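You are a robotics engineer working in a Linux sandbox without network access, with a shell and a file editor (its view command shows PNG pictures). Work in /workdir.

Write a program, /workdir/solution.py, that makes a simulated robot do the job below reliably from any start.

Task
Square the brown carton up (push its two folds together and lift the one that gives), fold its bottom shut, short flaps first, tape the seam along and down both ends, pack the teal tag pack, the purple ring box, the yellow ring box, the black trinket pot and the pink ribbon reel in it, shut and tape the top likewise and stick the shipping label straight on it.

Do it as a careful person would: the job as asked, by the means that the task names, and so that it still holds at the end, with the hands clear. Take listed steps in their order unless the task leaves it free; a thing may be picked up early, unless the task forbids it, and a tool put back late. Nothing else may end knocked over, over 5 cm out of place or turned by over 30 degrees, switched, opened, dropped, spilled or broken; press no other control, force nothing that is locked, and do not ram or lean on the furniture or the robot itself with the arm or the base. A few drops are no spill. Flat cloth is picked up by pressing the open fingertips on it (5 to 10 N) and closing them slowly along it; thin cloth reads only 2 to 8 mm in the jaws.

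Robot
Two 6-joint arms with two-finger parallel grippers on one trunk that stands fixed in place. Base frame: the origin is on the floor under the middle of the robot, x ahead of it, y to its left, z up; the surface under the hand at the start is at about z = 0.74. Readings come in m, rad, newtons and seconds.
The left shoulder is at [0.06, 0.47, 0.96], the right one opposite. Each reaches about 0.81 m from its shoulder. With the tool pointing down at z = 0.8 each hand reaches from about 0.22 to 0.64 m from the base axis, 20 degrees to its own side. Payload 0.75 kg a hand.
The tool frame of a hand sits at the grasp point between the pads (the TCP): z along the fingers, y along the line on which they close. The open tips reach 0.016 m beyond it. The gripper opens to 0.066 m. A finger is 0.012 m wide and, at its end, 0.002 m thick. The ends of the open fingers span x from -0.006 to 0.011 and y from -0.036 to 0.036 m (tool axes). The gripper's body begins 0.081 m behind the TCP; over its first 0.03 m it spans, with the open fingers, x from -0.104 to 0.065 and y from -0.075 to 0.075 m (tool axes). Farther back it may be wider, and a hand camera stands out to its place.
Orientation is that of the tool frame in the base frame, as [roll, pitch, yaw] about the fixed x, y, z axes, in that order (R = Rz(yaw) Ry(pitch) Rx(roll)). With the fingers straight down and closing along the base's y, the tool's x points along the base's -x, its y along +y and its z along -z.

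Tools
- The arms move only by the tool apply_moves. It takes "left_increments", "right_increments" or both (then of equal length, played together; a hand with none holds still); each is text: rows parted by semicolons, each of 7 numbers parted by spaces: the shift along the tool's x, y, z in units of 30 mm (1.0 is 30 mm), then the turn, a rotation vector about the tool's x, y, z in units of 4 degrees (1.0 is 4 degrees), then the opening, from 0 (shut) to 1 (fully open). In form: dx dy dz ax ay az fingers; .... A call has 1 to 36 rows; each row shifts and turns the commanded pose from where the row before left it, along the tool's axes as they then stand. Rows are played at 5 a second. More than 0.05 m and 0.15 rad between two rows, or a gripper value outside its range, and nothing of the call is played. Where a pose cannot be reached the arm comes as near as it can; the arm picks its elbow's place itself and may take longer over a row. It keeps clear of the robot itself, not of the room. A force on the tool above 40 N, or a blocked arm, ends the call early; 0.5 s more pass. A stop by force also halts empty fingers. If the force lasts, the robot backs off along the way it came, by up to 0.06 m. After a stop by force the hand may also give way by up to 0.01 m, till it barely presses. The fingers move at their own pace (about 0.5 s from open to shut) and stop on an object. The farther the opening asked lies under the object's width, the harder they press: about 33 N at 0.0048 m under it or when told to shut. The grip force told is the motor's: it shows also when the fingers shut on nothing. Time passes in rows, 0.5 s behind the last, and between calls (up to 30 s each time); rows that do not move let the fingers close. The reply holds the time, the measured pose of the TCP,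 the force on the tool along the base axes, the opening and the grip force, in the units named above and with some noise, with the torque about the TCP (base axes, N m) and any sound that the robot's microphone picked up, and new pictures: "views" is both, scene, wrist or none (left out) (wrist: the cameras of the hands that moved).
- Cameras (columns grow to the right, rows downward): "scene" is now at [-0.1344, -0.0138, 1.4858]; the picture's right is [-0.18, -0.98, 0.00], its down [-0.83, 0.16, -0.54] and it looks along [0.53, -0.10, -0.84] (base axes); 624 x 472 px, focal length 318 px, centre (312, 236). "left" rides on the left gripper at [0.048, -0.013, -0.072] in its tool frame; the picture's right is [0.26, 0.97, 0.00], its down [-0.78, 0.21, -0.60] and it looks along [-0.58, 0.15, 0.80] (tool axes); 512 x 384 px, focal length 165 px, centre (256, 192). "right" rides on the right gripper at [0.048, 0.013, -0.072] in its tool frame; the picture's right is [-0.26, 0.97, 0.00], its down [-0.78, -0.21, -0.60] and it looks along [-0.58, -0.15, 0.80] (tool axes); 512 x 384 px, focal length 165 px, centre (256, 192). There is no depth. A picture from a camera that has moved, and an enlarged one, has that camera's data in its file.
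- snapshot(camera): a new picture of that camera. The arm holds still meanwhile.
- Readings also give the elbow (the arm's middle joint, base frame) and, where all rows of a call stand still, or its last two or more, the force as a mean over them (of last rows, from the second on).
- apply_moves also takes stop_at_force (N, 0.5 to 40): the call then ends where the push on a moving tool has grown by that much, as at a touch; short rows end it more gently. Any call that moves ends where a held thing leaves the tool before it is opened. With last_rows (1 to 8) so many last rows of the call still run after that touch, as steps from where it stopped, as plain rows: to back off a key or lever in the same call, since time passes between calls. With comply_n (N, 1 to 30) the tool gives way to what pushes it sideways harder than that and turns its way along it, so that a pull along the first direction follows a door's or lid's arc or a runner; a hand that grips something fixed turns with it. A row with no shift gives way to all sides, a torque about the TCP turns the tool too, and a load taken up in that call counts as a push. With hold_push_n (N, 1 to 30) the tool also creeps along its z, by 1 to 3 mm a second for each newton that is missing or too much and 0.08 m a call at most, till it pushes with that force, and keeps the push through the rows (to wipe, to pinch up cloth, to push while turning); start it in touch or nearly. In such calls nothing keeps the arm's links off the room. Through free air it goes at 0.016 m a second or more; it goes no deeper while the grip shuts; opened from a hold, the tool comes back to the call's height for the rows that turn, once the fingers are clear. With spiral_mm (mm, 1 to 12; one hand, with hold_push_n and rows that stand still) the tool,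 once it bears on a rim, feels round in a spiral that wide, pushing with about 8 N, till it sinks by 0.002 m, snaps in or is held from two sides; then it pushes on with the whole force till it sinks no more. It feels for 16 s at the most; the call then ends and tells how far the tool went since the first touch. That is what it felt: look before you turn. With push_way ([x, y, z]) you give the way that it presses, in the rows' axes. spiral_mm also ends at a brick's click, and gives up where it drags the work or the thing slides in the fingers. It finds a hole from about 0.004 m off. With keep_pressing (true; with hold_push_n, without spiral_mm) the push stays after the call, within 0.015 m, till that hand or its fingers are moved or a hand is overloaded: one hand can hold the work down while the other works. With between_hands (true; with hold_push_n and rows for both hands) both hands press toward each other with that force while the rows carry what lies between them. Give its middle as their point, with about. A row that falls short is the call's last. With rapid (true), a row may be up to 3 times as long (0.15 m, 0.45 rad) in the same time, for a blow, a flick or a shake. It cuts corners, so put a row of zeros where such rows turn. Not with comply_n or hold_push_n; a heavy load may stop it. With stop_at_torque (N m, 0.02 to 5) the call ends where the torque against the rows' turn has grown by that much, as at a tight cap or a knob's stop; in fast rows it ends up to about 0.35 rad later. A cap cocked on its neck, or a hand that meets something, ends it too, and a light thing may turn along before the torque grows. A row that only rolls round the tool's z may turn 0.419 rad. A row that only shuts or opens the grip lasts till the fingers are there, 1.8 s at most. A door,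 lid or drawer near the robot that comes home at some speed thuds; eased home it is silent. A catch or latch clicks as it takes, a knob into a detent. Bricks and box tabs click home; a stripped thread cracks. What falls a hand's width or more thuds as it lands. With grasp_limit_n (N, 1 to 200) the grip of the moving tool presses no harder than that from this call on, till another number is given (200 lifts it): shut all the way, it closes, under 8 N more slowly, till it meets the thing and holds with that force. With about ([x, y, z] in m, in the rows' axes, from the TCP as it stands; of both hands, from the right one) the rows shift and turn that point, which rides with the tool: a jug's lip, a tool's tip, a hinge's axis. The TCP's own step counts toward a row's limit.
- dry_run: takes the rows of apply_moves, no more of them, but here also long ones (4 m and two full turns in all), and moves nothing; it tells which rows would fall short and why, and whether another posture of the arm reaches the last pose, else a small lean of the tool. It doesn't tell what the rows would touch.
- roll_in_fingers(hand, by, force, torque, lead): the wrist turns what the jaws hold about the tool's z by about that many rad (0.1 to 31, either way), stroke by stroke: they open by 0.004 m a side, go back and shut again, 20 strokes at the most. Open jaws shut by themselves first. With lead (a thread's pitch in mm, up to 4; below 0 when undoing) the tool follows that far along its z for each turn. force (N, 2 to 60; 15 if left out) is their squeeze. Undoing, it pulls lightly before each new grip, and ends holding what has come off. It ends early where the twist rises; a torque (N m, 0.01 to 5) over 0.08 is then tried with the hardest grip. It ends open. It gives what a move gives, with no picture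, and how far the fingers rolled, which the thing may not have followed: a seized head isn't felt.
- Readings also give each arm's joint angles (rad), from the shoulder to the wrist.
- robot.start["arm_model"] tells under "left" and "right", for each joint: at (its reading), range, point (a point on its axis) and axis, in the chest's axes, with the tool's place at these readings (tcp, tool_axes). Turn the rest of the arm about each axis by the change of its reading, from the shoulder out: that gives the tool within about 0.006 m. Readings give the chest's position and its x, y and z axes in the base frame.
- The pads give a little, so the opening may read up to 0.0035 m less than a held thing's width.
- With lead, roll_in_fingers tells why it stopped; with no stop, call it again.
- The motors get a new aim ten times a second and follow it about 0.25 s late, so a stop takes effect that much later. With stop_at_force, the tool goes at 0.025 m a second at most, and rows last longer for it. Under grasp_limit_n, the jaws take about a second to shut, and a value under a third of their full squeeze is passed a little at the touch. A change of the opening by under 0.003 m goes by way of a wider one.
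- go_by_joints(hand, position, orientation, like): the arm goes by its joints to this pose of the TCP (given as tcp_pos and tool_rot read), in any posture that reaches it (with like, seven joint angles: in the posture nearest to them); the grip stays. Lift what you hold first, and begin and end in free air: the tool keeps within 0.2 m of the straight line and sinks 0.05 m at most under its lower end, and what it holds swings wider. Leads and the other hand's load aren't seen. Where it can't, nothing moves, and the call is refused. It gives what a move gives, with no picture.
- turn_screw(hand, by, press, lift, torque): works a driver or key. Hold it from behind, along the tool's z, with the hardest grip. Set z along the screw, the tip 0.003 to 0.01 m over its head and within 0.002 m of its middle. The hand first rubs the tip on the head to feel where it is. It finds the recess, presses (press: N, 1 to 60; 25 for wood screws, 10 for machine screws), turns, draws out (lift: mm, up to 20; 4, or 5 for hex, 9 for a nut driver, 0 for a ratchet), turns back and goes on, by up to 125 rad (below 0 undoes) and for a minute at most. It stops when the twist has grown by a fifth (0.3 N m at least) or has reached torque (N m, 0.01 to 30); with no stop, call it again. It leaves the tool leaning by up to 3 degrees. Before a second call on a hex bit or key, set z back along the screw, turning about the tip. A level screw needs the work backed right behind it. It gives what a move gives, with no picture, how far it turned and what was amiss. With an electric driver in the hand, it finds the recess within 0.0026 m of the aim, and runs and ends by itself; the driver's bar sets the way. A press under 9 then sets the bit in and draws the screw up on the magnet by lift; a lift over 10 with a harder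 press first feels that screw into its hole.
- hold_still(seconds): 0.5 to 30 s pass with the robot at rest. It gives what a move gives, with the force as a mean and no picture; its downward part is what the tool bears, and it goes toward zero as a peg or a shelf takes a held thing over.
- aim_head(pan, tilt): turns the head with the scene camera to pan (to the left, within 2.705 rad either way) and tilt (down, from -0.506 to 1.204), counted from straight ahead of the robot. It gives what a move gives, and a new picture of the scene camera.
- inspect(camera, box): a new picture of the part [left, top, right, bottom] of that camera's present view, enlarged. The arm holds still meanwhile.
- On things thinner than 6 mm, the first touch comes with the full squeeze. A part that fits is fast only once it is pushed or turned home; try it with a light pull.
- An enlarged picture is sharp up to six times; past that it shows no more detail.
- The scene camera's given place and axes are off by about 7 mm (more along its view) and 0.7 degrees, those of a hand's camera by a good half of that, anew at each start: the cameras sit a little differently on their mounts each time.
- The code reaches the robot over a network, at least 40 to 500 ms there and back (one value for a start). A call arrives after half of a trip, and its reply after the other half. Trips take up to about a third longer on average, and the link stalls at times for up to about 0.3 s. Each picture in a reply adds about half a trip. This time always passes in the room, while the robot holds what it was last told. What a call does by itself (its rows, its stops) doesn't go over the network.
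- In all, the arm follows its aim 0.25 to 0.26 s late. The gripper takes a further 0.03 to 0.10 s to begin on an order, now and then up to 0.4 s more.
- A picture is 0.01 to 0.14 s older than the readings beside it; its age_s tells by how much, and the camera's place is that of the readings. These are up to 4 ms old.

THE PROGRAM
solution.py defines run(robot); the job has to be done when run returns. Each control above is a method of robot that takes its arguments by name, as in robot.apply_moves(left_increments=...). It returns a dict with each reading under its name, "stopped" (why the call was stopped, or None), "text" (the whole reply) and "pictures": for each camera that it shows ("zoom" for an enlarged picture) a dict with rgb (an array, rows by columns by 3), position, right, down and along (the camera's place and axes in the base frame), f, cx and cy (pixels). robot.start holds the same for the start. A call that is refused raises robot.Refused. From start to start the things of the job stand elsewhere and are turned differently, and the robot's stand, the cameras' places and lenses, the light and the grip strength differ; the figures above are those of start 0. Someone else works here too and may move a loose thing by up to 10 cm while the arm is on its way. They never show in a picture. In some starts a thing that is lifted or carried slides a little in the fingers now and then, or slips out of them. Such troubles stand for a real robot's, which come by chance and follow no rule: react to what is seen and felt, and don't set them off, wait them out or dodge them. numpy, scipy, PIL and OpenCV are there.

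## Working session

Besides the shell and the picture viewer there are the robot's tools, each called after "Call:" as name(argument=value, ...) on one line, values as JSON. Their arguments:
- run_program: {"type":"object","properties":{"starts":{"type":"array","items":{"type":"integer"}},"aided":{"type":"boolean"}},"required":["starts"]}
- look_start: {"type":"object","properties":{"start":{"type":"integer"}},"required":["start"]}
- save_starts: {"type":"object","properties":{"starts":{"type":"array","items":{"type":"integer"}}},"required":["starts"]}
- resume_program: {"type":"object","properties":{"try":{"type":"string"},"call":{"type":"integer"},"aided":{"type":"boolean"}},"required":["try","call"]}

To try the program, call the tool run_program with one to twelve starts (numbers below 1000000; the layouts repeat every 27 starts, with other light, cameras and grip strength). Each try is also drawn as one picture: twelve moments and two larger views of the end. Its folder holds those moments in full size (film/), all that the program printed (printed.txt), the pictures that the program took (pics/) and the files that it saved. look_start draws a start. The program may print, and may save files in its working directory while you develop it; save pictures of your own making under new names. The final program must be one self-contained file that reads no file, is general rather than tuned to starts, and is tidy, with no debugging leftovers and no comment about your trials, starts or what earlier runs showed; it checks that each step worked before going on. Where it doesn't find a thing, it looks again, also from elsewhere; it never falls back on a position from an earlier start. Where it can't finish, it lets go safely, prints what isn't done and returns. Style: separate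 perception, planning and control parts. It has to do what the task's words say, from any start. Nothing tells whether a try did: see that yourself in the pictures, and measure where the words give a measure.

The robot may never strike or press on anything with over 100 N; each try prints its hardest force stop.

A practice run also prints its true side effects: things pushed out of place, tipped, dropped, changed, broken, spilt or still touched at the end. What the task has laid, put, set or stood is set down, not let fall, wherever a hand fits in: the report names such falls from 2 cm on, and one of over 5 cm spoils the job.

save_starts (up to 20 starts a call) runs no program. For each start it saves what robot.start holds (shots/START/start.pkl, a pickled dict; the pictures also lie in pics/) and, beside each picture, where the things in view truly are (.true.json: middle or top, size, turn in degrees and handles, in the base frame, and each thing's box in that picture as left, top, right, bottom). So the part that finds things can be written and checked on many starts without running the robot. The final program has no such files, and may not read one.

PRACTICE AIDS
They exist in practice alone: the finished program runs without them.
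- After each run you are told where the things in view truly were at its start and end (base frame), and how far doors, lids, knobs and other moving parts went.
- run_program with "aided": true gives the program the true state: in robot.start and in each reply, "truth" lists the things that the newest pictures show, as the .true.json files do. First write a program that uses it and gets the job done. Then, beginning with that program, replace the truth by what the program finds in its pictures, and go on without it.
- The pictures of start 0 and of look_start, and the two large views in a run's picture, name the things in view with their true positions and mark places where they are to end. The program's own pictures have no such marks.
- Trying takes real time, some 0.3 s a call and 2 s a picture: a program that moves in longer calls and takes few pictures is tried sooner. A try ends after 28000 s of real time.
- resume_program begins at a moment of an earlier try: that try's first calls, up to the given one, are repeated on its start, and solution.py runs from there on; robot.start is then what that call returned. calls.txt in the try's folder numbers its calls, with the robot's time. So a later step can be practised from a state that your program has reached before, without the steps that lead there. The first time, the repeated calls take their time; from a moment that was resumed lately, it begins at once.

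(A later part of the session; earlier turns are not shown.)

```bash
cd /workdir && cat src/a_geom.py src/b_control.py
```

```text
import math

import cv2
import numpy as np
from scipy import ndimage, optimize, sparse, spatial
from scipy.spatial.transform import Rotation

# ======================================================================================
# Geometry and kinematics
# ======================================================================================

X, Y, Z = np.eye(3)
HANDS = ('left', 'right')
TABLE = 0.74
rad, deg = math.radians, math.degrees


class Trouble(Exception):
    """A step could not be done."""


def vec(*values):
    return np.array(values, float)


def sin(degrees):
    return math.sin(rad(degrees))


def cos(degrees):
    return math.cos(rad(degrees))


def unit(v):
    return np.asarray(v, float) / np.linalg.norm(v)


def turn(axis, angle):
    x, y, z = unit(axis)
    cross = np.array([[0, -z, y], [z, 0, -x], [-y, x, 0]])
    return np.eye(3) + math.sin(angle) * cross + (1 - math.cos(angle)) * cross @ cross


def rotvec(matrix):
    return Rotation.from_matrix(matrix).as_rotvec()


def wrap(angle, period=2 * math.pi):
    return (angle + period / 2) % period - period / 2


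def heading(angle):
    return vec(math.cos(angle), math.sin(angle), 0)


def bearing(v):
    return math.atan2(v[1], v[0])


class Pose:
    """A rigid frame: place p and axes R (columns)."""

    def __init__(self, p=(0, 0, 0), R=None):
        self.p = np.array(p, float)
        self.R = np.eye(3) if R is None else np.array(R, float)

    def __matmul__(self, other):
        return Pose(self.p + self.R @ other.p, self.R @ other.R)

    def __repr__(self):
        return '%s pointing %s' % (self.p.round(3), self.R[:, 2].round(2))

    @property
    def yaw(self):
        return bearing(self.R[:, 0])

    def inv(self):
        return Pose(-self.R.T @ self.p, self.R.T)

    def at(self, *local):
        """Local point(s) in the outer frame."""
        return np.asarray(local[0] if len(local) == 1 else local, float) @ self.R.T + self.p

    def local(self, point):
        return (np.asarray(point, float) - self.p) @ self.R

    def shifted(self, shift):
        return Pose(self.p + shift, self.R)

    def backed(self, distance):
        """The pose drawn back along its own z."""
        return self.shifted(-distance * self.R[:, 2])

    def turned(self, axis, angle, about=None):
        about = self.p if about is None else about
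        R = turn(axis, angle)
        return Pose(about + R @ (self.p - about), R @ self.R)

    def toward(self, other, share):
        step = Rotation.from_rotvec(share * rotvec(self.R.T @ other.R)).as_matrix()
        return Pose(self.p + share * (other.p - self.p), self.R @ step)

    def gap(self, other):
        return np.linalg.norm(other.p - self.p), np.linalg.norm(rotvec(self.R.T @ other.R))


def level(x, y, yaw, z=TABLE):
    return Pose((x, y, z), turn(Z, yaw))


def nudge(six):
    """The pose given by a shift and a rotation vector."""
    return Pose(six[:3], Rotation.from_rotvec(six[3:6]).as_matrix())


def tool_axes(fingers, closing):
    """Tool axes with z along `fingers` and y as near to `closing` as can be."""
    z = unit(fingers)
    y = unit(closing - z * (closing @ z))
    return np.column_stack([np.cross(y, z), y, z])


class ArmModel:
    """Closed-form kinematics of one arm, with the joints counted as on the right arm."""

    UPPER, FORE, HAND, CRANK = 0.3059, 0.300, 0.1997, 0.1965
    LOW = vec(-2.9, -1.73, 0.1, -2.9, -1.75, -2.9)
    HIGH = vec(2.9, 1.17, 3.0, 2.9, 2.1, 2.9)
    FLANGE = np.array([[0., 0, 1], [0, 1, 0], [-1, 0, 0]])

    def __init__(self, hand):
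        side = -1 if hand == 'left' else 1
        self.shoulder = vec(0.06, -0.47 * side, 0.96)
        self.signs = vec(side, 1, 1, side, 1, side)

    def from_reading(self, angles):
        return np.delete(np.asarray(angles, float), 2) * self.signs

    def to_reading(self, q):
        return [float(a) for a in np.insert(q * self.signs, 2, 0.0)]

    def links(self, q):
        """Elbow, wrist and tool pose at joint angles q."""
        waist = turn(Z, q[0])
        lean = q[1] + self.CRANK
        elbow = self.shoulder + self.UPPER * waist @ vec(math.sin(lean), 0, math.cos(lean))
        fore = waist @ turn(Y, q[1] + q[2] - math.pi / 2)
        wrist = elbow + self.FORE * fore[:, 0]
        R = fore @ turn(X, q[3]) @ turn(Y, q[4]) @ turn(X, q[5]) @ self.FLANGE
        return elbow, wrist, Pose(wrist + self.HAND * R[:, 2], R)

    def tool(self, q):
        return self.links(q)[2]

    def torques(self, q, force, point):
        """Joint torques that exert the force at a point given in the tool's frame."""
        here = self.tool(q).at(point)
        return np.array([(self.tool(q + step).at(point) - here) @ force / 1e-5 for step in 1e-5 * np.eye(6)])

    def postures(self, pose):
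        """Both wrist postures that reach the pose (joint limits aside), or none."""
        d = pose.p - self.HAND * pose.R[:, 2] - self.shoulder
        span = np.linalg.norm(d)
        if not 0.03 < span < self.UPPER + self.FORE:
            return []
        inner = math.acos((self.UPPER ** 2 + span ** 2 - self.FORE ** 2) / (2 * self.UPPER * span))
        knee = math.acos((self.UPPER ** 2 + self.FORE ** 2 - span ** 2) / (2 * self.UPPER * self.FORE))
        lean = math.atan2(math.hypot(d[0], d[1]), d[2]) - inner
        q0, q1, q2 = bearing(d), lean - self.CRANK, math.pi - knee + self.CRANK
        M = (turn(Z, q0) @ turn(Y, q1 + q2 - math.pi / 2)).T @ pose.R @ self.FLANGE.T
        bend = math.acos(np.clip(M[0, 0], -1, 1))
        q3, q5 = math.atan2(M[1, 0], -M[2, 0]), math.atan2(M[0, 1], M[0, 2])
        return [vec(q0, q1, q2, q3, bend, q5),
                vec(q0, q1, q2, wrap(q3 + math.pi), -bend, wrap(q5 + math.pi))]

    def margin(self, q):
        """How far (rad) the posture is from joint ends and from the stretched elbow."""
        return min(np.min(q - self.LOW), np.min(self.HIGH - q), q[2] - self.CRANK - 0.1)

    def solve(self, pose, near=None):
        """The posture nearest to `near` (else, where its joints allow, the one with the wrist bent forward), or None."""
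        options = self.postures(pose)
        if not options:
            return None
        if near is None:
            return max(options, key=lambda q: min(self.margin(q), 0.2) + 0.01 * (q[4] > 0))
        options = [near + wrap(q - near) for q in options]
        return min(options, key=lambda q: np.abs(q - near).sum())

    def ease(self, q, poses):
        """The least room (rad, up to 0.3) that the joints have on the way from q through the poses."""
        least = 0.3
        for pose in poses:
            q = self.solve(pose, q)
            if q is None:
                return -1.0
            least = min(least, self.margin(q), q[2] - self.CRANK - 0.3)
        return least

    def start_for(self, poses):
        """The posture at the first pose from which the others are best reached, or None."""
        return max(self.postures(poses[0]), key=lambda q: min(self.ease(q, poses), 0.2) + 0.01 * (q[4] > 0), default=None)

    def chain(self, poses):
        """Postures for the poses, with the wrist bent the same way in all."""
        postures = [self.start_for(poses)]
        for pose in poses[1:]:
            postures.append(self.solve(pose, postures[-1]))
        return postures

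    def reaches(self, poses):
        return any(self.ease(q, poses) > 0.1 for q in self.postures(poses[0]))

    def carried(self, q, shift):
        """The posture that shifts the tool, as far as it can, without moving the wrist's joints."""
        goal = self.tool(q).p + shift
        low, high = self.LOW[:3] + (0, 0.02, 0.4), self.HIGH[:3] - 0.02
        arm = optimize.least_squares(lambda a: self.tool(np.r_[a, q[3:]]).p - goal, np.clip(q[:3], low, high), bounds=(low, high))
        return np.r_[arm.x, q[3:]]

    @staticmethod
    def stops(q, goal):
        """Postures on the way to the goal, such that the two rolls rest while the wrist is straight."""
        if q[4] * goal[4] >= 0:
            return [goal]
        crossing = q + (goal - q) * q[4] / (q[4] - goal[4])
        before, after = crossing.copy(), crossing.copy()
        before[4], after[4] = np.clip((q[4], goal[4]), -0.35, 0.35)
        return [before, after, goal]


ARMS = {hand: ArmModel(hand) for hand in HANDS}
# ======================================================================================
# Control: absolute moves on top of the robot's incremental rows
# ======================================================================================

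OPEN, SHUT = 0.066, 0.0


class Arm:
    """One arm's state: where it is meant to be and what its motors were last told."""

    PLAY = vec(0.005, 0.011, 0.0085, 0.004, 0.0035, 0.006)  # how far each joint trails, by friction
    STIFFNESS = vec(80, 250, 250, 50, 80, 30)  # N m / rad
    PUSH_STEP = 4.0  # N a row
    STRAIGHT = 0.15  # rad; bent less, the wrist's two rolls cannot be told apart

    def __init__(self, hand, reading):
        self.hand, self.model = hand, ARMS[hand]
        self.offsets = np.zeros(6)  # true joint angles less their readings
        self.lead = np.zeros(6)
        self.push = np.zeros(3)  # the force that the tool is to exert
        self.strain = np.zeros(6)  # what the joints are told beyond their place for that force
        self.opening = OPEN
        self.carry()
        self.read(reading)
        self.anchor(1.0, self.joints)

    def carry(self, weight=0.0, centre=(0, 0, 0), contact=(0, 0, 0)):
        """Tell what is held: its weight, and where it has its centre and touches the work (tool frame)."""
        self.weight, self.centre, self.contact = weight, centre, contact

    def read(self, reading):
        self.read_joints = self.model.from_reading(reading[self.hand + '_joint angles'])
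        self.width = reading[self.hand + '_gripper_width']
        self.force = np.array(reading[self.hand + '_ft_force'])  # DEV

    @property
    def joints(self):
        return self.read_joints + self.offsets

    @property
    def pose(self):
        return self.model.tool(self.joints)

    @property
    def aim(self):
        return self.model.tool(self.posture)

    @property
    def lag(self):
        """How far the tool stands from where it is meant to be."""
        return self.pose.gap(self.aim)[0]

    def nearest(self, pose):
        """The posture for the pose that the joints have the shortest way to, or None."""
        return min((q for q in self.model.postures(pose) if self.model.margin(q) > 0),
                   key=lambda q: np.abs(q - self.posture).sum(), default=None)

    def anchor(self, share, posture=None):
        """Take it that the present command stands for a posture this much nearer to the measured one."""
        posture = self.posture if posture is None else posture
        self.posture = self.model.solve(self.model.tool(posture).toward(self.pose, share), self.joints)
        if self.posture is None:
            self.posture = self.joints
        self.command = self.model.tool(self.posture - self.offsets + self.lead + self.strain)

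    def set_offsets(self, offsets):
        self.posture, self.offsets = self.posture + offsets - self.offsets, offsets

    def plan(self, poses):
        """The postures along the poses; raises where one is out of reach.

        Where the wrist comes nearly straight, the joints go evenly from the posture before to the one after.
        """
        postures, skipped = [self.posture], 0
        for k, pose in enumerate(poses):
            last = postures[-1]
            q = self.model.solve(pose, last)
            if q is not None and abs(q[4]) < self.STRAIGHT and k < len(poses) - 1:
                skipped += 1
                continue
            if q is None or self.model.margin(q) < min(0, self.model.margin(self.posture)):
                raise Trouble('the %s hand cannot reach %s' % (self.hand, pose))
            postures += [last + (q - last) * (i + 1) / (skipped + 1) for i in range(skipped + 1)]
            skipped = 0
        return postures[1:]

    def row(self, posture, opening, push):
        """The increment that takes the arm to the posture, each joint led by its play."""
        self.lead = np.clip(self.lead + 8 * (posture - self.posture), -self.PLAY, self.PLAY)
        change = push - self.push
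        self.push = self.push + change * min(1.0, self.PUSH_STEP / max(np.linalg.norm(change), 1e-9))
        self.strain = sum(self.model.torques(posture, force, point) / self.STIFFNESS
                          for force, point in ((self.push, self.contact), (self.weight * Z, self.centre)))
        step = self.command.inv() @ self.model.tool(posture - self.offsets + self.lead + self.strain)
        shift, angle = Pose().gap(step)
        step = Pose().toward(step, 1 / max(1, shift / 0.049, angle / 0.147))
        self.posture, self.command, self.opening = posture, self.command @ step, opening
        values = [*(step.p / 0.03), *(rotvec(step.R) / rad(4)), np.clip(opening / OPEN, 0, 1)]
        return ' '.join('%.4f' % v for v in values)


class Driver:
    """Plays paths of true, absolute tool poses with one or both arms. A move that is stopped raises Trouble."""

    ROW_TIME, MAX_ROWS = 0.2, 36
    ASTRAY = 0.07  # m; no contact holds a hand that far from its aim

    def __init__(self, robot):
        self.robot = robot
        self.arms = {hand: Arm(hand, robot.start) for hand in HANDS}
        self.left, self.right = self.arms['left'], self.arms['right']
        self.heard = ''  # the sounds of the last move
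        self.reading = robot.start  # DEV

    def call(self, name, **arguments):
        try:
            reply = getattr(self.robot, name)(**arguments)
        except self.robot.Refused as refusal:
            raise Trouble('%s was refused: %s' % (name, refusal))
        if 'left_joint angles' in reply:
            self.reading = reply  # DEV
            for arm in self.arms.values():
                arm.read(reply)
        return reply

    def play(self, paths, free=(), **options):
        """Play {hand: [(posture, opening, push), ...]}, one a row.

        The hands in `free` touch nothing at the end, so their miss there corrects later commands.
        """
        easing = max((math.ceil(np.linalg.norm(self.arms[hand].push) / Arm.PUSH_STEP) for hand in free), default=0)
        paths = {hand: [(self.arms[hand].posture, self.arms[hand].opening, path[0][2])] * easing + path
                 for hand, path in paths.items()}
        count = max(max(len(path), math.ceil(np.linalg.norm(path[-1][2] - self.arms[hand].push) / Arm.PUSH_STEP))
                    for hand, path in paths.items())
        self.heard = ''
        for first in range(0, count, self.MAX_ROWS):
            rows = range(first, min(count, first + self.MAX_ROWS))
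            texts = {hand + '_increments': '; '.join(self.arms[hand].row(*path[min(k, len(path) - 1)]) for k in rows)
                     for hand, path in paths.items()}
            reply = self.call('apply_moves', views='none', **texts, **options)
            self.heard += ''.join(line for line in reply['text'].splitlines() if line.startswith('heard'))
            astray = any(self.arms[hand].lag > self.ASTRAY for hand in paths)
            if astray: print('  ASTRAY', rows, {h: (self.arms[h].posture.round(2), self.arms[h].joints.round(2)) for h in paths}, texts, reply['text'])  # DEV
            if reply['stopped'] or astray:
                for hand in paths:
                    self.arms[hand].lead[:] = self.arms[hand].strain[:] = self.arms[hand].push[:] = 0
                    self.arms[hand].anchor(1.0)
                raise Trouble('a move ended early: %s' % (reply['stopped'] or 'the arm did not follow'))
        for hand in free:
            arm = self.arms[hand]
            if arm.lag > 0.018: print('  MISS', hand, round(arm.lag, 3), arm.aim.p, arm.pose.p)  # DEV
            arm.anchor(0.6 if arm.lag < 0.02 else 1.0)

    def move(self, goals, speed=0.12, spin=0.55, rest=0, push=None, **options):
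        """Move the hands in step along straight legs: {hand: pose or [pose or (pose, opening), ...]}."""
        legs = {}
        for hand, points in goals.items():
            opening, legs[hand] = self.arms[hand].opening, []
            for point in points if isinstance(points, list) else [points]:
                pose, opening = point if isinstance(point, tuple) else (point, opening)
                legs[hand].append((pose, opening))
        steps = {hand: [] for hand in goals}
        last = {hand: self.arms[hand].aim for hand in goals}
        for k in range(max(len(leg) for leg in legs.values())):
            now = {hand: leg[min(k, len(leg) - 1)] for hand, leg in legs.items()}
            gaps = [last[hand].gap(pose) for hand, (pose, _) in now.items()]
            rows = max(1, *(math.ceil(max(d / speed, a / spin) / self.ROW_TIME - 1e-6) for d, a in gaps))
            for hand, (pose, opening) in now.items():
                steps[hand] += [(last[hand].toward(pose, (i + 1) / rows), opening) for i in range(rows)]
                last[hand] = pose
        paths = {}
        for hand, path in steps.items():
            poses, openings = zip(*path, *[path[-1]] * rest)
            force = (push or {}).get(hand, np.zeros(3))
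            paths[hand] = [(q, opening, force) for q, opening in zip(self.arms[hand].plan(poses), openings)]
        self.play(paths, **options)

    def go(self, goals, **options):
        """Like move, for paths that end in free air."""
        self.move(goals, free=tuple(goals), **options)

    def grip(self, hand, width, **options):
        arm = self.arms[hand]
        self.play({hand: [(arm.posture, width, arm.push)]}, **options)
        return arm.width

    def glide(self, goals, speed=0.17, spin=0.55, opening=None):
        """Go through free air along straight lines in joint space: {hand: pose, posture or a list of them}."""
        paths = {}
        for hand, points in goals.items():
            arm = self.arms[hand]
            q, paths[hand] = arm.posture, []
            width = arm.opening if opening is None else opening[hand] if isinstance(opening, dict) else opening
            points = points if isinstance(points, list) else [points]
            for goal in arm.model.chain(points) if isinstance(points[0], Pose) else points:
                if goal is None or arm.model.margin(goal) < min(0, arm.model.margin(arm.posture)):
                    raise Trouble('the %s hand cannot reach %s' % (hand, points[-1]))
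                for stop in arm.model.stops(q, goal):
                    fine = [arm.model.tool(q + (stop - q) * s) for s in np.linspace(0, 1, 21)]
                    seconds = 20 * max(max(d / speed, a / spin) for d, a in map(Pose.gap, fine, fine[1:]))
                    rows = max(1, math.ceil(max(seconds, np.abs(stop - q).max() / (2 * spin)) / self.ROW_TIME))
                    paths[hand] += [(q + (stop - q) * (i + 1) / rows, width, np.zeros(3)) for i in range(rows)]
                    q = stop
        self.play(paths, free=tuple(goals))
```

```bash
cd /workdir && cat src/m_plan.py src/n_gun.py
```

```text
# ======================================================================================
# Planning: where the hands have to be (angles in degrees)
# ======================================================================================

SIDE = {'left': 1, 'right': -1}
TIP = 0.016  # from the TCP to the finger tips
MIRROR = {'right': vec(1, 1, 1, 1, 1, 1), 'left': vec(-1, 1, 1, -1, 1, -1)}
PARKED = vec(-0.25, -0.70, 2.25, 0, 1.5, -0.25)
SURVEY = [vec(0.70, 0.30, 1.55, 0.0, 1.05, 0.15), vec(0.90, 0.35, 1.60, -0.83, 1.40, -0.05),
          vec(1.28, 0.08, 1.95, -0.80, 1.35, 0.72), vec(1.33, -0.10, 2.10, -0.90, 1.12, 2.30),
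          vec(0.55, -0.22, 2.36, -0.80, 0.45, 0.90), vec(-0.07, -0.62, 2.44, 0.78, 1.10, -0.30)]


def leaning(lean, toward, roll):
    """Tool axes with the fingers leaning from straight down toward a bearing; unrolled, they close in that plane."""
    way = heading(rad(toward))
    fingers = way * sin(lean) - Z * cos(lean)
    return tool_axes(fingers, turn(fingers, rad(roll)) @ (way * cos(lean) + Z * sin(lean)))


def tip_at(point, axes, x=0.0025, y=0.0):
    """The tool pose that puts the spot (x, y) of the finger tips at the point."""
    return Pose(point - axes @ vec(x, y, TIP), axes)


def lowest_at(point, axes, opening=SHUT):
    """The tool pose that puts the lowest edge of the finger tips at the point."""
    return Pose(point - axes @ lowest_spot(axes, opening), axes)


def lowest_spot(axes, opening=SHUT):
    corners = np.array([(x, side * (opening / 2 + 0.002), TIP) for x in (-0.006, 0.008) for side in (-1, 1)])
    heights = corners @ axes[2]
    return corners[heights < heights.min() + 0.001].mean(0)


class Places:
    """Where the work is done: clear of the board on the left, yet in reach of the left hand."""

    def __init__(self, board):
        edge = min(board.at(BOARD_HALF * (a, b, 0))[1] for a in (-1, 1) for b in (-1, 1))
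        self.flat = level(0.445, min(-0.06, edge - 0.145), rad(-90))
        self.slide = vec(np.clip(edge - 0.035, -0.05, 0), min(0, edge - 0.205 - self.flat.p[1]), 0)  # gives the left hand room to lean over
        self.closing = {stance: level(x, min(-0.10, edge - 0.097), 0) for stance, x in (('upended', 0.365), ('on end', 0.375), ('upright', 0.385))}
        self.shearing = self.closing['upended'].shifted(0.045 * X)
        self.relays = [level(x, min(-0.02, edge - 0.05), 0) for x in (0.32, 0.39)]
        self.packing = level(0.365, self.relays[0].p[1] - 0.237, 0)


# ---- The lying carton. `sheet` is its place: x toward the right fold, y toward the top flaps. ----

DRAG_SPOTS = {'left': vec(-0.06, 0, 0.0085), 'right': vec(0.11, 0, 0.012)}  # on its upper face


def drag_pose(sheet, hand, lean, up=0.0):
    return lowest_at(sheet.at(DRAG_SPOTS[hand]) + up * Z, leaning(lean, -60 * SIDE[hand], -90 * (hand == 'left')))


def drag_leans(start, goal):
    """For each hand that can drag the carton from the start to the goal, the least lean with which it can."""
    leans = {}
    for hand, options in (('left', (28, 36, 44)), ('right', (15, 25, 35))):
        for lean in reversed(options):
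            if ARMS[hand].reaches([drag_pose(sheet, hand, lean, up) for sheet in (start, goal) for up in (0.12, 0)]):
                leans[hand] = lean
    return leans


def wall_pin(sheet, x, up):
    """The left hand on the upper left wall."""
    return sheet @ lowest_at(vec(x, 0.008, 0.009 + up), leaning(48, 25, -90), 0.04)


def flap_scoop(sheet, radius, angle=0, up=0.0, x=0.015):
    """The right hand's lower finger under the upper left flap, on an arc about its crease."""
    return sheet @ tip_at(vec(x, -0.045 - radius * cos(angle), 0.006 + radius * sin(angle) + up), leaning(45, 102, 0), y=-OPEN / 2)


def flap_pin(sheet, y, up):
    """The left hand on the lower flap, under the bent one."""
    return sheet @ lowest_at(vec(-0.04, y, 0.003 + up), leaning(40, 60, -90))


def fold_scoop(sheet, radius, angle=0, up=0.0, lean=None):
    """The right hand's lower finger under the right fold, on an arc about the crease that it hinges on."""
    axes = leaning(min(55, 32 + angle / 2) if lean is None else lean, 180, 0)
    return sheet @ tip_at(vec(0.11 + radius * cos(angle), -0.04, 0.003 + radius * sin(angle) + up), axes, y=-OPEN / 2)


def left_fold_push(sheet, shear, gap=0.0, up=0.0):
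    """The left hand's shut fingers against the left fold, leaning away as the wall comes up."""
    share = np.interp(shear, (30, 60), (0, 1))
    return sheet @ lowest_at(vec(-0.112 - gap, -0.015, 0.002 + up), turn(X, rad(12 - 10 * share)) @ leaning(14 + 21 * share, 0, -90))


def right_fold_push(sheet, shear, gap=0.0):
    """The right hand's fingers against the right fold, reaching a little below it."""
    axes = leaning(max(0, 10 - shear / 6), 180, 90)
    fold = vec(0.113 + 2 * HALF_WIDTH * cos(shear) + gap, -0.015, 0.005 + 2 * HALF_WIDTH * sin(shear))
    return sheet @ Pose(fold - axes @ vec(0.0144, 0, -0.002), axes)


def tipped(carton, tilt):
    """The mouth of the lying carton when it's tilted up about its far edge."""
    return carton.mouth.turned(carton.place.R[:, 0], -rad(tilt), carton.place.at(0, 0.12, 0))


def raising(carton, place):
    """The mouth's frames on the way from lying to hanging 0.03 m over the place."""
    frames, start = [], carton.walls.p
    for share in np.linspace(0.2, 1, 5):
        mouth = tipped(carton, 15 + 75 * share).turned(Z, wrap(place.yaw - carton.walls.yaw) * math.sin(1.2 * share) / math.sin(1.2))
        middle = start + (place.p - start) * vec(share, share ** 3, 0) - 0.02 * math.sin(math.pi * share) * Y
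        frames.append(mouth.shifted((middle - mouth.at(-MOUTH.p)) * (1, 1, 0) + min(0.03, 0.05 * share) * Z))
    return frames


# ---- The standing carton. `mouth` is its frame amid the upper creases. ----

def flap_grip(carton, hand, splay, lean=None):
    """The hand pinching its side's long flap, which is splayed outward; the fingers lean as much or as given."""
    side = SIDE[hand]
    slant, along = (0, 0) if hand == 'right' else (0, -0.04) if carton.stance == 'upright' else (18, -0.02)
    flap, back = (vec(0, side * sin(angle), cos(angle)) for angle in (splay, splay if lean is None else lean))
    crease = side * (HALF_WIDTH * heading(rad(carton.shear)) + CARD / 2 * Y) + along * X
    return carton.mouth @ Pose(crease + 0.046 * flap, tool_axes(X * sin(slant) - back * cos(slant), np.cross(back, X)))


def short_flap_push(mouth, hand, angle, face, lean, out=0.0, up=0.0):
    """Shut finger tips on the near (left hand) or the far short flap; face is 1 for its outside, -1 for its inside."""
    end = -SIDE[hand]
    past = np.interp(angle, (20, 60, 90), (0.017, 0.003, 0.001)) if face > 0 else 0  # so that the finger's side meets the flap's middle
    spot = vec(end * (0.111 + out - 0.055 * sin(angle) + face * 0.005 * cos(angle)), end * past,
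               up + 0.055 * cos(angle) + face * 0.005 * sin(angle))
    return mouth @ tip_at(spot, tool_axes(vec(0, end * sin(lean), -cos(lean)), -end * X), x=0.001)


def long_flap_push(mouth, hand, angle, out=0.0, up=0.0):
    """Open finger tips on the outside of the hand's long flap."""
    side = SIDE[hand]
    spot = vec(0, side * (0.0755 + out - 0.058 * sin(angle) + 0.004 * cos(angle)), up + 0.058 * cos(angle) + 0.004 * sin(angle))
    return mouth @ tip_at(spot, leaning(np.interp(angle, (55, 90), (70, 52)), -90 * side, -90), x=0.004)


def wedge(mouth, up):
    """The right hand between the edges of the short flaps, in the half that the left flap doesn't cover."""
    return mouth @ tip_at(vec(0, -0.035, up), leaning(10, 90, 90))


def straddle(mouth, up):
    """The left hand with a finger on each long flap, near the robot's end."""
    return mouth @ lowest_at(vec(-0.075, 0, 0.005 + up), leaning(45, -45, -90), OPEN)


def top_pin(mouth, up):
    """The left hand on the left flap, beside the tape."""
    return mouth @ lowest_at(vec(0.05, 0.045, 0.004 + up), leaning(58, -90, -90), OPEN)


def far_end_view(mouth):
    """The right hand behind the carton, its camera facing the far end."""
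    return mouth @ Pose((0.17, -0.05, 0.035), leaning(20, 45, 180))


def clasp(middle, hand, pitch, gap=0.0, lean=60):
    """Open finger tips on a long wall, turned about the line through both hands."""
    side = SIDE[hand]
    return middle @ tip_at(side * (0.0785 + gap) * Y, leaning(lean, -90 * side, -90), x=0.008).turned(Y, rad(pitch), 0 * Z)


# ---- The tape gun ----

GUN_WEIGHT, GUN_CENTRE = 5.0, vec(-0.125, 0.045, 0)


def gun_pick(gun):
    """The right arm's posture for gripping the lying gun's handle, with the big camera over the handle's end."""
    model = ARMS['right']
    options = [(min(model.margin(q), 0.5) - 0.002 * slope + 0.05 * (q[4] > 0), q) for slope in range(52, 72)
               for q in model.postures(gun @ GUN_LYING @ Pose((-0.188, 0.033, 0.003), tool_axes(vec(cos(slope), 0, -sin(slope)), -Y)))
               if model.margin(q) > 0]
    if not options:
        raise Trouble('the tape gun is out of reach')
    return max(options, key=lambda option: option[0])[1]


def gun_pose(mouth, x, z, lean):
    """The gun over the seam with its roller at (x, z), its handle leaning from upright toward the robot."""
    forward, axis = vec(sin(lean), 0, -cos(lean)), -Y
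    return mouth @ Pose((x, 0, z), np.column_stack([forward, np.cross(axis, forward), axis]))


def gun_ready(mouth):
    """Where the gun waits, over and to the right of the carton."""
    return gun_pose(mouth, 0.08, 0.06, 20).shifted(-0.17 * Y)


# A strip's course, as (x, z, lean): the roller presses at each spot on a face, and goes round the corners in the air.
UP_FAR_END = [(0.1245, z, 3) for z in (-0.048, -0.03, -0.012)]
ROUND_FAR_CORNER = [(0.129, -0.006, 10), (0.128, 0.024, 17), (0.101, 0.023, 17)]
ALONG_SEAM = [(x, 0.0155, np.interp(x, (-0.105, -0.02, 0.04, 0.1), (50, 32, 21, 16)))
              for x in (0.102, 0.064, 0.026, -0.012, -0.05, -0.076, -0.1)]
ROUND_NEAR_CORNER = [(-0.11, 0.022, 51), (-0.134, 0.016, 54), (-0.13, -0.011, 56)]
DOWN_NEAR_END = [(-0.1245, z, 56) for z in (-0.012, -0.03, -0.048)]


# ---- The goods ----

# In the carton: x, y, and the tilt toward the end wall that keeps the gripper's body inside.
SLOTS = {'teal tag pack': (0.0, 0.027, 0), 'purple ring box': (-0.058, 0.038, 9), 'yellow ring box': (-0.054, -0.041, 6),
         'black trinket pot': (0.058, 0.038, 9), 'pink ribbon reel': (0.042, -0.042, 4)}
BASE_PLATE = Figure.block(vec(-0.3, -1, 0.5), vec(0.178, 1, 0.833))


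def hand_outline(opening):
    """Points on the fingers, the rail and the two cameras, in the tool's frame."""
    fingers = [(x * (0.008 + 0.021 * t), side * (opening / 2 + thick * (0.002 + 0.024 * t)), TIP - 0.068 * t)
               for t in np.linspace(0, 1, 8) for x in (-1, 0, 1) for side in (-1, 1) for thick in (0, 1)]
    blocks = (((-0.025, 0.025), (-0.076, 0.076), (-0.1, -0.075)), ((-0.12, -0.07), (-0.021, 0.021), (-0.135, -0.093)),
              ((0.04, 0.062), (-0.022, 0.022), (-0.097, -0.072)))
    lattices = [np.meshgrid(*(np.linspace(low, high, 2 + int((high - low) / 0.014)) for low, high in block)) for block in blocks]
    return np.concatenate([fingers, *(np.stack(lattice, -1).reshape(-1, 3) for lattice in lattices)])


def nip(frame, good, lean):
    """The hand on a good, leaning toward the frame's y, with the big camera on the upper side."""
    return frame @ tip_at((good.height - 0.016) * Z, leaning(abs(lean), math.copysign(90, lean), -90), x=0.001)


def over(grip, distance):
    """Where the hand comes from for a grip: from straight above, or along its fingers if they lean much."""
    return grip.backed(distance) if grip.R[2, 2] > -cos(20) else grip.shifted(distance * Z)


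def best_pick(hand, good, frame, ways, obstacles):
    """The roomiest grip on the good from which the hand can go on by one of {lean: poses}: (grip, poses), or None."""
    outline, options = hand_outline(good.opening), []
    for lean, way in ways.items():
        for angle in good.turns if ARMS[hand].reaches(way) else []:
            grip = nip(frame.turned(Z, rad(angle)), good, lean)
            poses = [over(grip, distance) for distance in (0.09, 0.06, 0.04, 0.02, 0)]
            points = np.concatenate([pose.at(outline) for pose in poses])
            room = min(obstacles.distance(points), points[:, 2].min() - TABLE + 0.005) if ARMS[hand].reaches(poses) else 0
            if room > 0.003:
                options.append((min(room, 0.014) - 0.0001 * abs(lean) - 0.002 * grip.gap(way[-1])[1], grip, way))
    return max(options, key=lambda option: option[0])[1:] if options else None


def way_into(carton, good, lean):
    """The right hand's poses from over the carton down to the good's slot in it."""
    x, y, tilt = SLOTS[good.name]
    slot = carton.place @ Pose((x, y, 0.011 + 0.025 * sin(tilt)), turn(Y, -np.sign(x) * rad(tilt)))
    rise = carton.place.R @ vec(-0.2 * np.sign(x), -0.08 * np.sign(y), 1)
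    return [nip(slot, good, lean).shifted(up * rise) for up in (0.18, 0.06, 0.03, 0)]


# ---- The label. Its frame is amid its face, with x along it; it bends at each third of its length. ----

LABEL_SPOT = Pose((0, 0.028, CARD))  # from the mouth
LABEL_BITE = 0.013


def label_nip(label, back=0.0, up=0.0, tilt=20):
    """The left hand's fingers over and under the label's near edge, coming from the left."""
    axes = leaning(90 - tilt, 0, 0)
    return label @ tip_at(vec(LABEL_BITE - LABEL_LENGTH / 2 - back, 0, up), turn(axes[:, 1], -rad(38)) @ axes, x=0.001)


def label_held(label, droop, tilt=20, up=0.0):
    """The left hand holding the label so that its far edge is in place and its free part slopes down to that."""
    free, held = 2 * LABEL_LENGTH / 3, LABEL_LENGTH / 3 - LABEL_BITE
    return label_nip(label, free * (cos(droop) - 1) + held * (cos(tilt) - 1), free * sin(droop) + held * sin(tilt) + up, tilt)


def label_press(label, x, up=0.0):
    """The right hand's finger tips side by side across the label."""
    return label @ lowest_at(vec(x, 0, up), leaning(12, 0, -90))


class Roller:
    """Guides the roller of the tape gun in the right hand.

    Pressed, the gun gives in the fingers and the arm trails, so the hand's camera checks on it after every move.
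    """

    def __init__(self, driver, eyes):
        self.driver, self.eyes, self.arm = driver, eyes, driver.right
        self.hold = GUN_HELD  # the gun's frame in the tool's, when it touches nothing
        self.give = np.zeros(3)  # how far the pressed roller has given way from there
        self.trim = np.zeros(3)  # how far the arm trails its aim at the roller
        self.depth = np.zeros(3)  # how far the face that it presses on lies from where it's expected
        self.arm.carry(GUN_WEIGHT, self.hold.at(GUN_CENTRE), self.hold.p)

    def look(self):
        """The gun's frame in the tool's."""
        for _ in range(2):
            seen, quality = gun_in_hand(self.eyes.look('right'), self.arm.pose)
            self.quality = quality  # DEV
            if quality > 0.42 and 0.018 < self.arm.width < 0.028:
                return seen
        raise Trouble('the tape gun does not sit right in the hand')

    def tool_for(self, gun):
        return gun.shifted(self.trim + self.depth) @ self.hold.shifted(self.give).inv()

    def roll(self, gun, force=0 * Z):
        """Take the gun to a pose, pressing its roller on with the force. Returns the sounds that it made."""
        self.give, self.depth = self.give * force.any(), self.depth * force.any()
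        self.driver.move({'right': self.tool_for(gun)}, speed=0.04, push={'right': force})
        seen = self.look()
        miss = self.arm.aim.at(seen.p) - self.arm.pose.at(seen.p) - self.trim
        if force.any():
            way = unit(force)
            self.give = seen.p - self.hold.p
            self.depth = way * np.clip((self.arm.pose.at(seen.p) - gun.p) @ way, -0.008, 0.008)
            miss -= way * (miss @ way)
        else:
            self.hold = seen
        self.trim = np.clip(self.trim + 0.7 * miss, -0.015, 0.015)
        self.told_roll(gun, force, seen)  # DEV
        return self.driver.heard

    def press(self, gun, force):
        """Press until tape is heard to come off the roll, which is returned, or until the gun gives no further."""
        for _ in range(4):
            given = self.give
            if 'rip' in self.roll(gun, force):
                return True
            if np.linalg.norm(self.give - given) < 0.003:
                break
        return False

    def lift_off(self):
        """Draw the gun off what it presses on, and out to the right."""
        away = -0.015 * unit(self.arm.push) if self.arm.push.any() else 0 * Z
        free = self.arm.aim.shifted(self.arm.aim.R @ self.give + away)
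        self.give, self.depth = np.zeros((2, 3))
        self.driver.go({'right': [free, free.shifted(-0.14 * Y)]}, speed=0.05)
```

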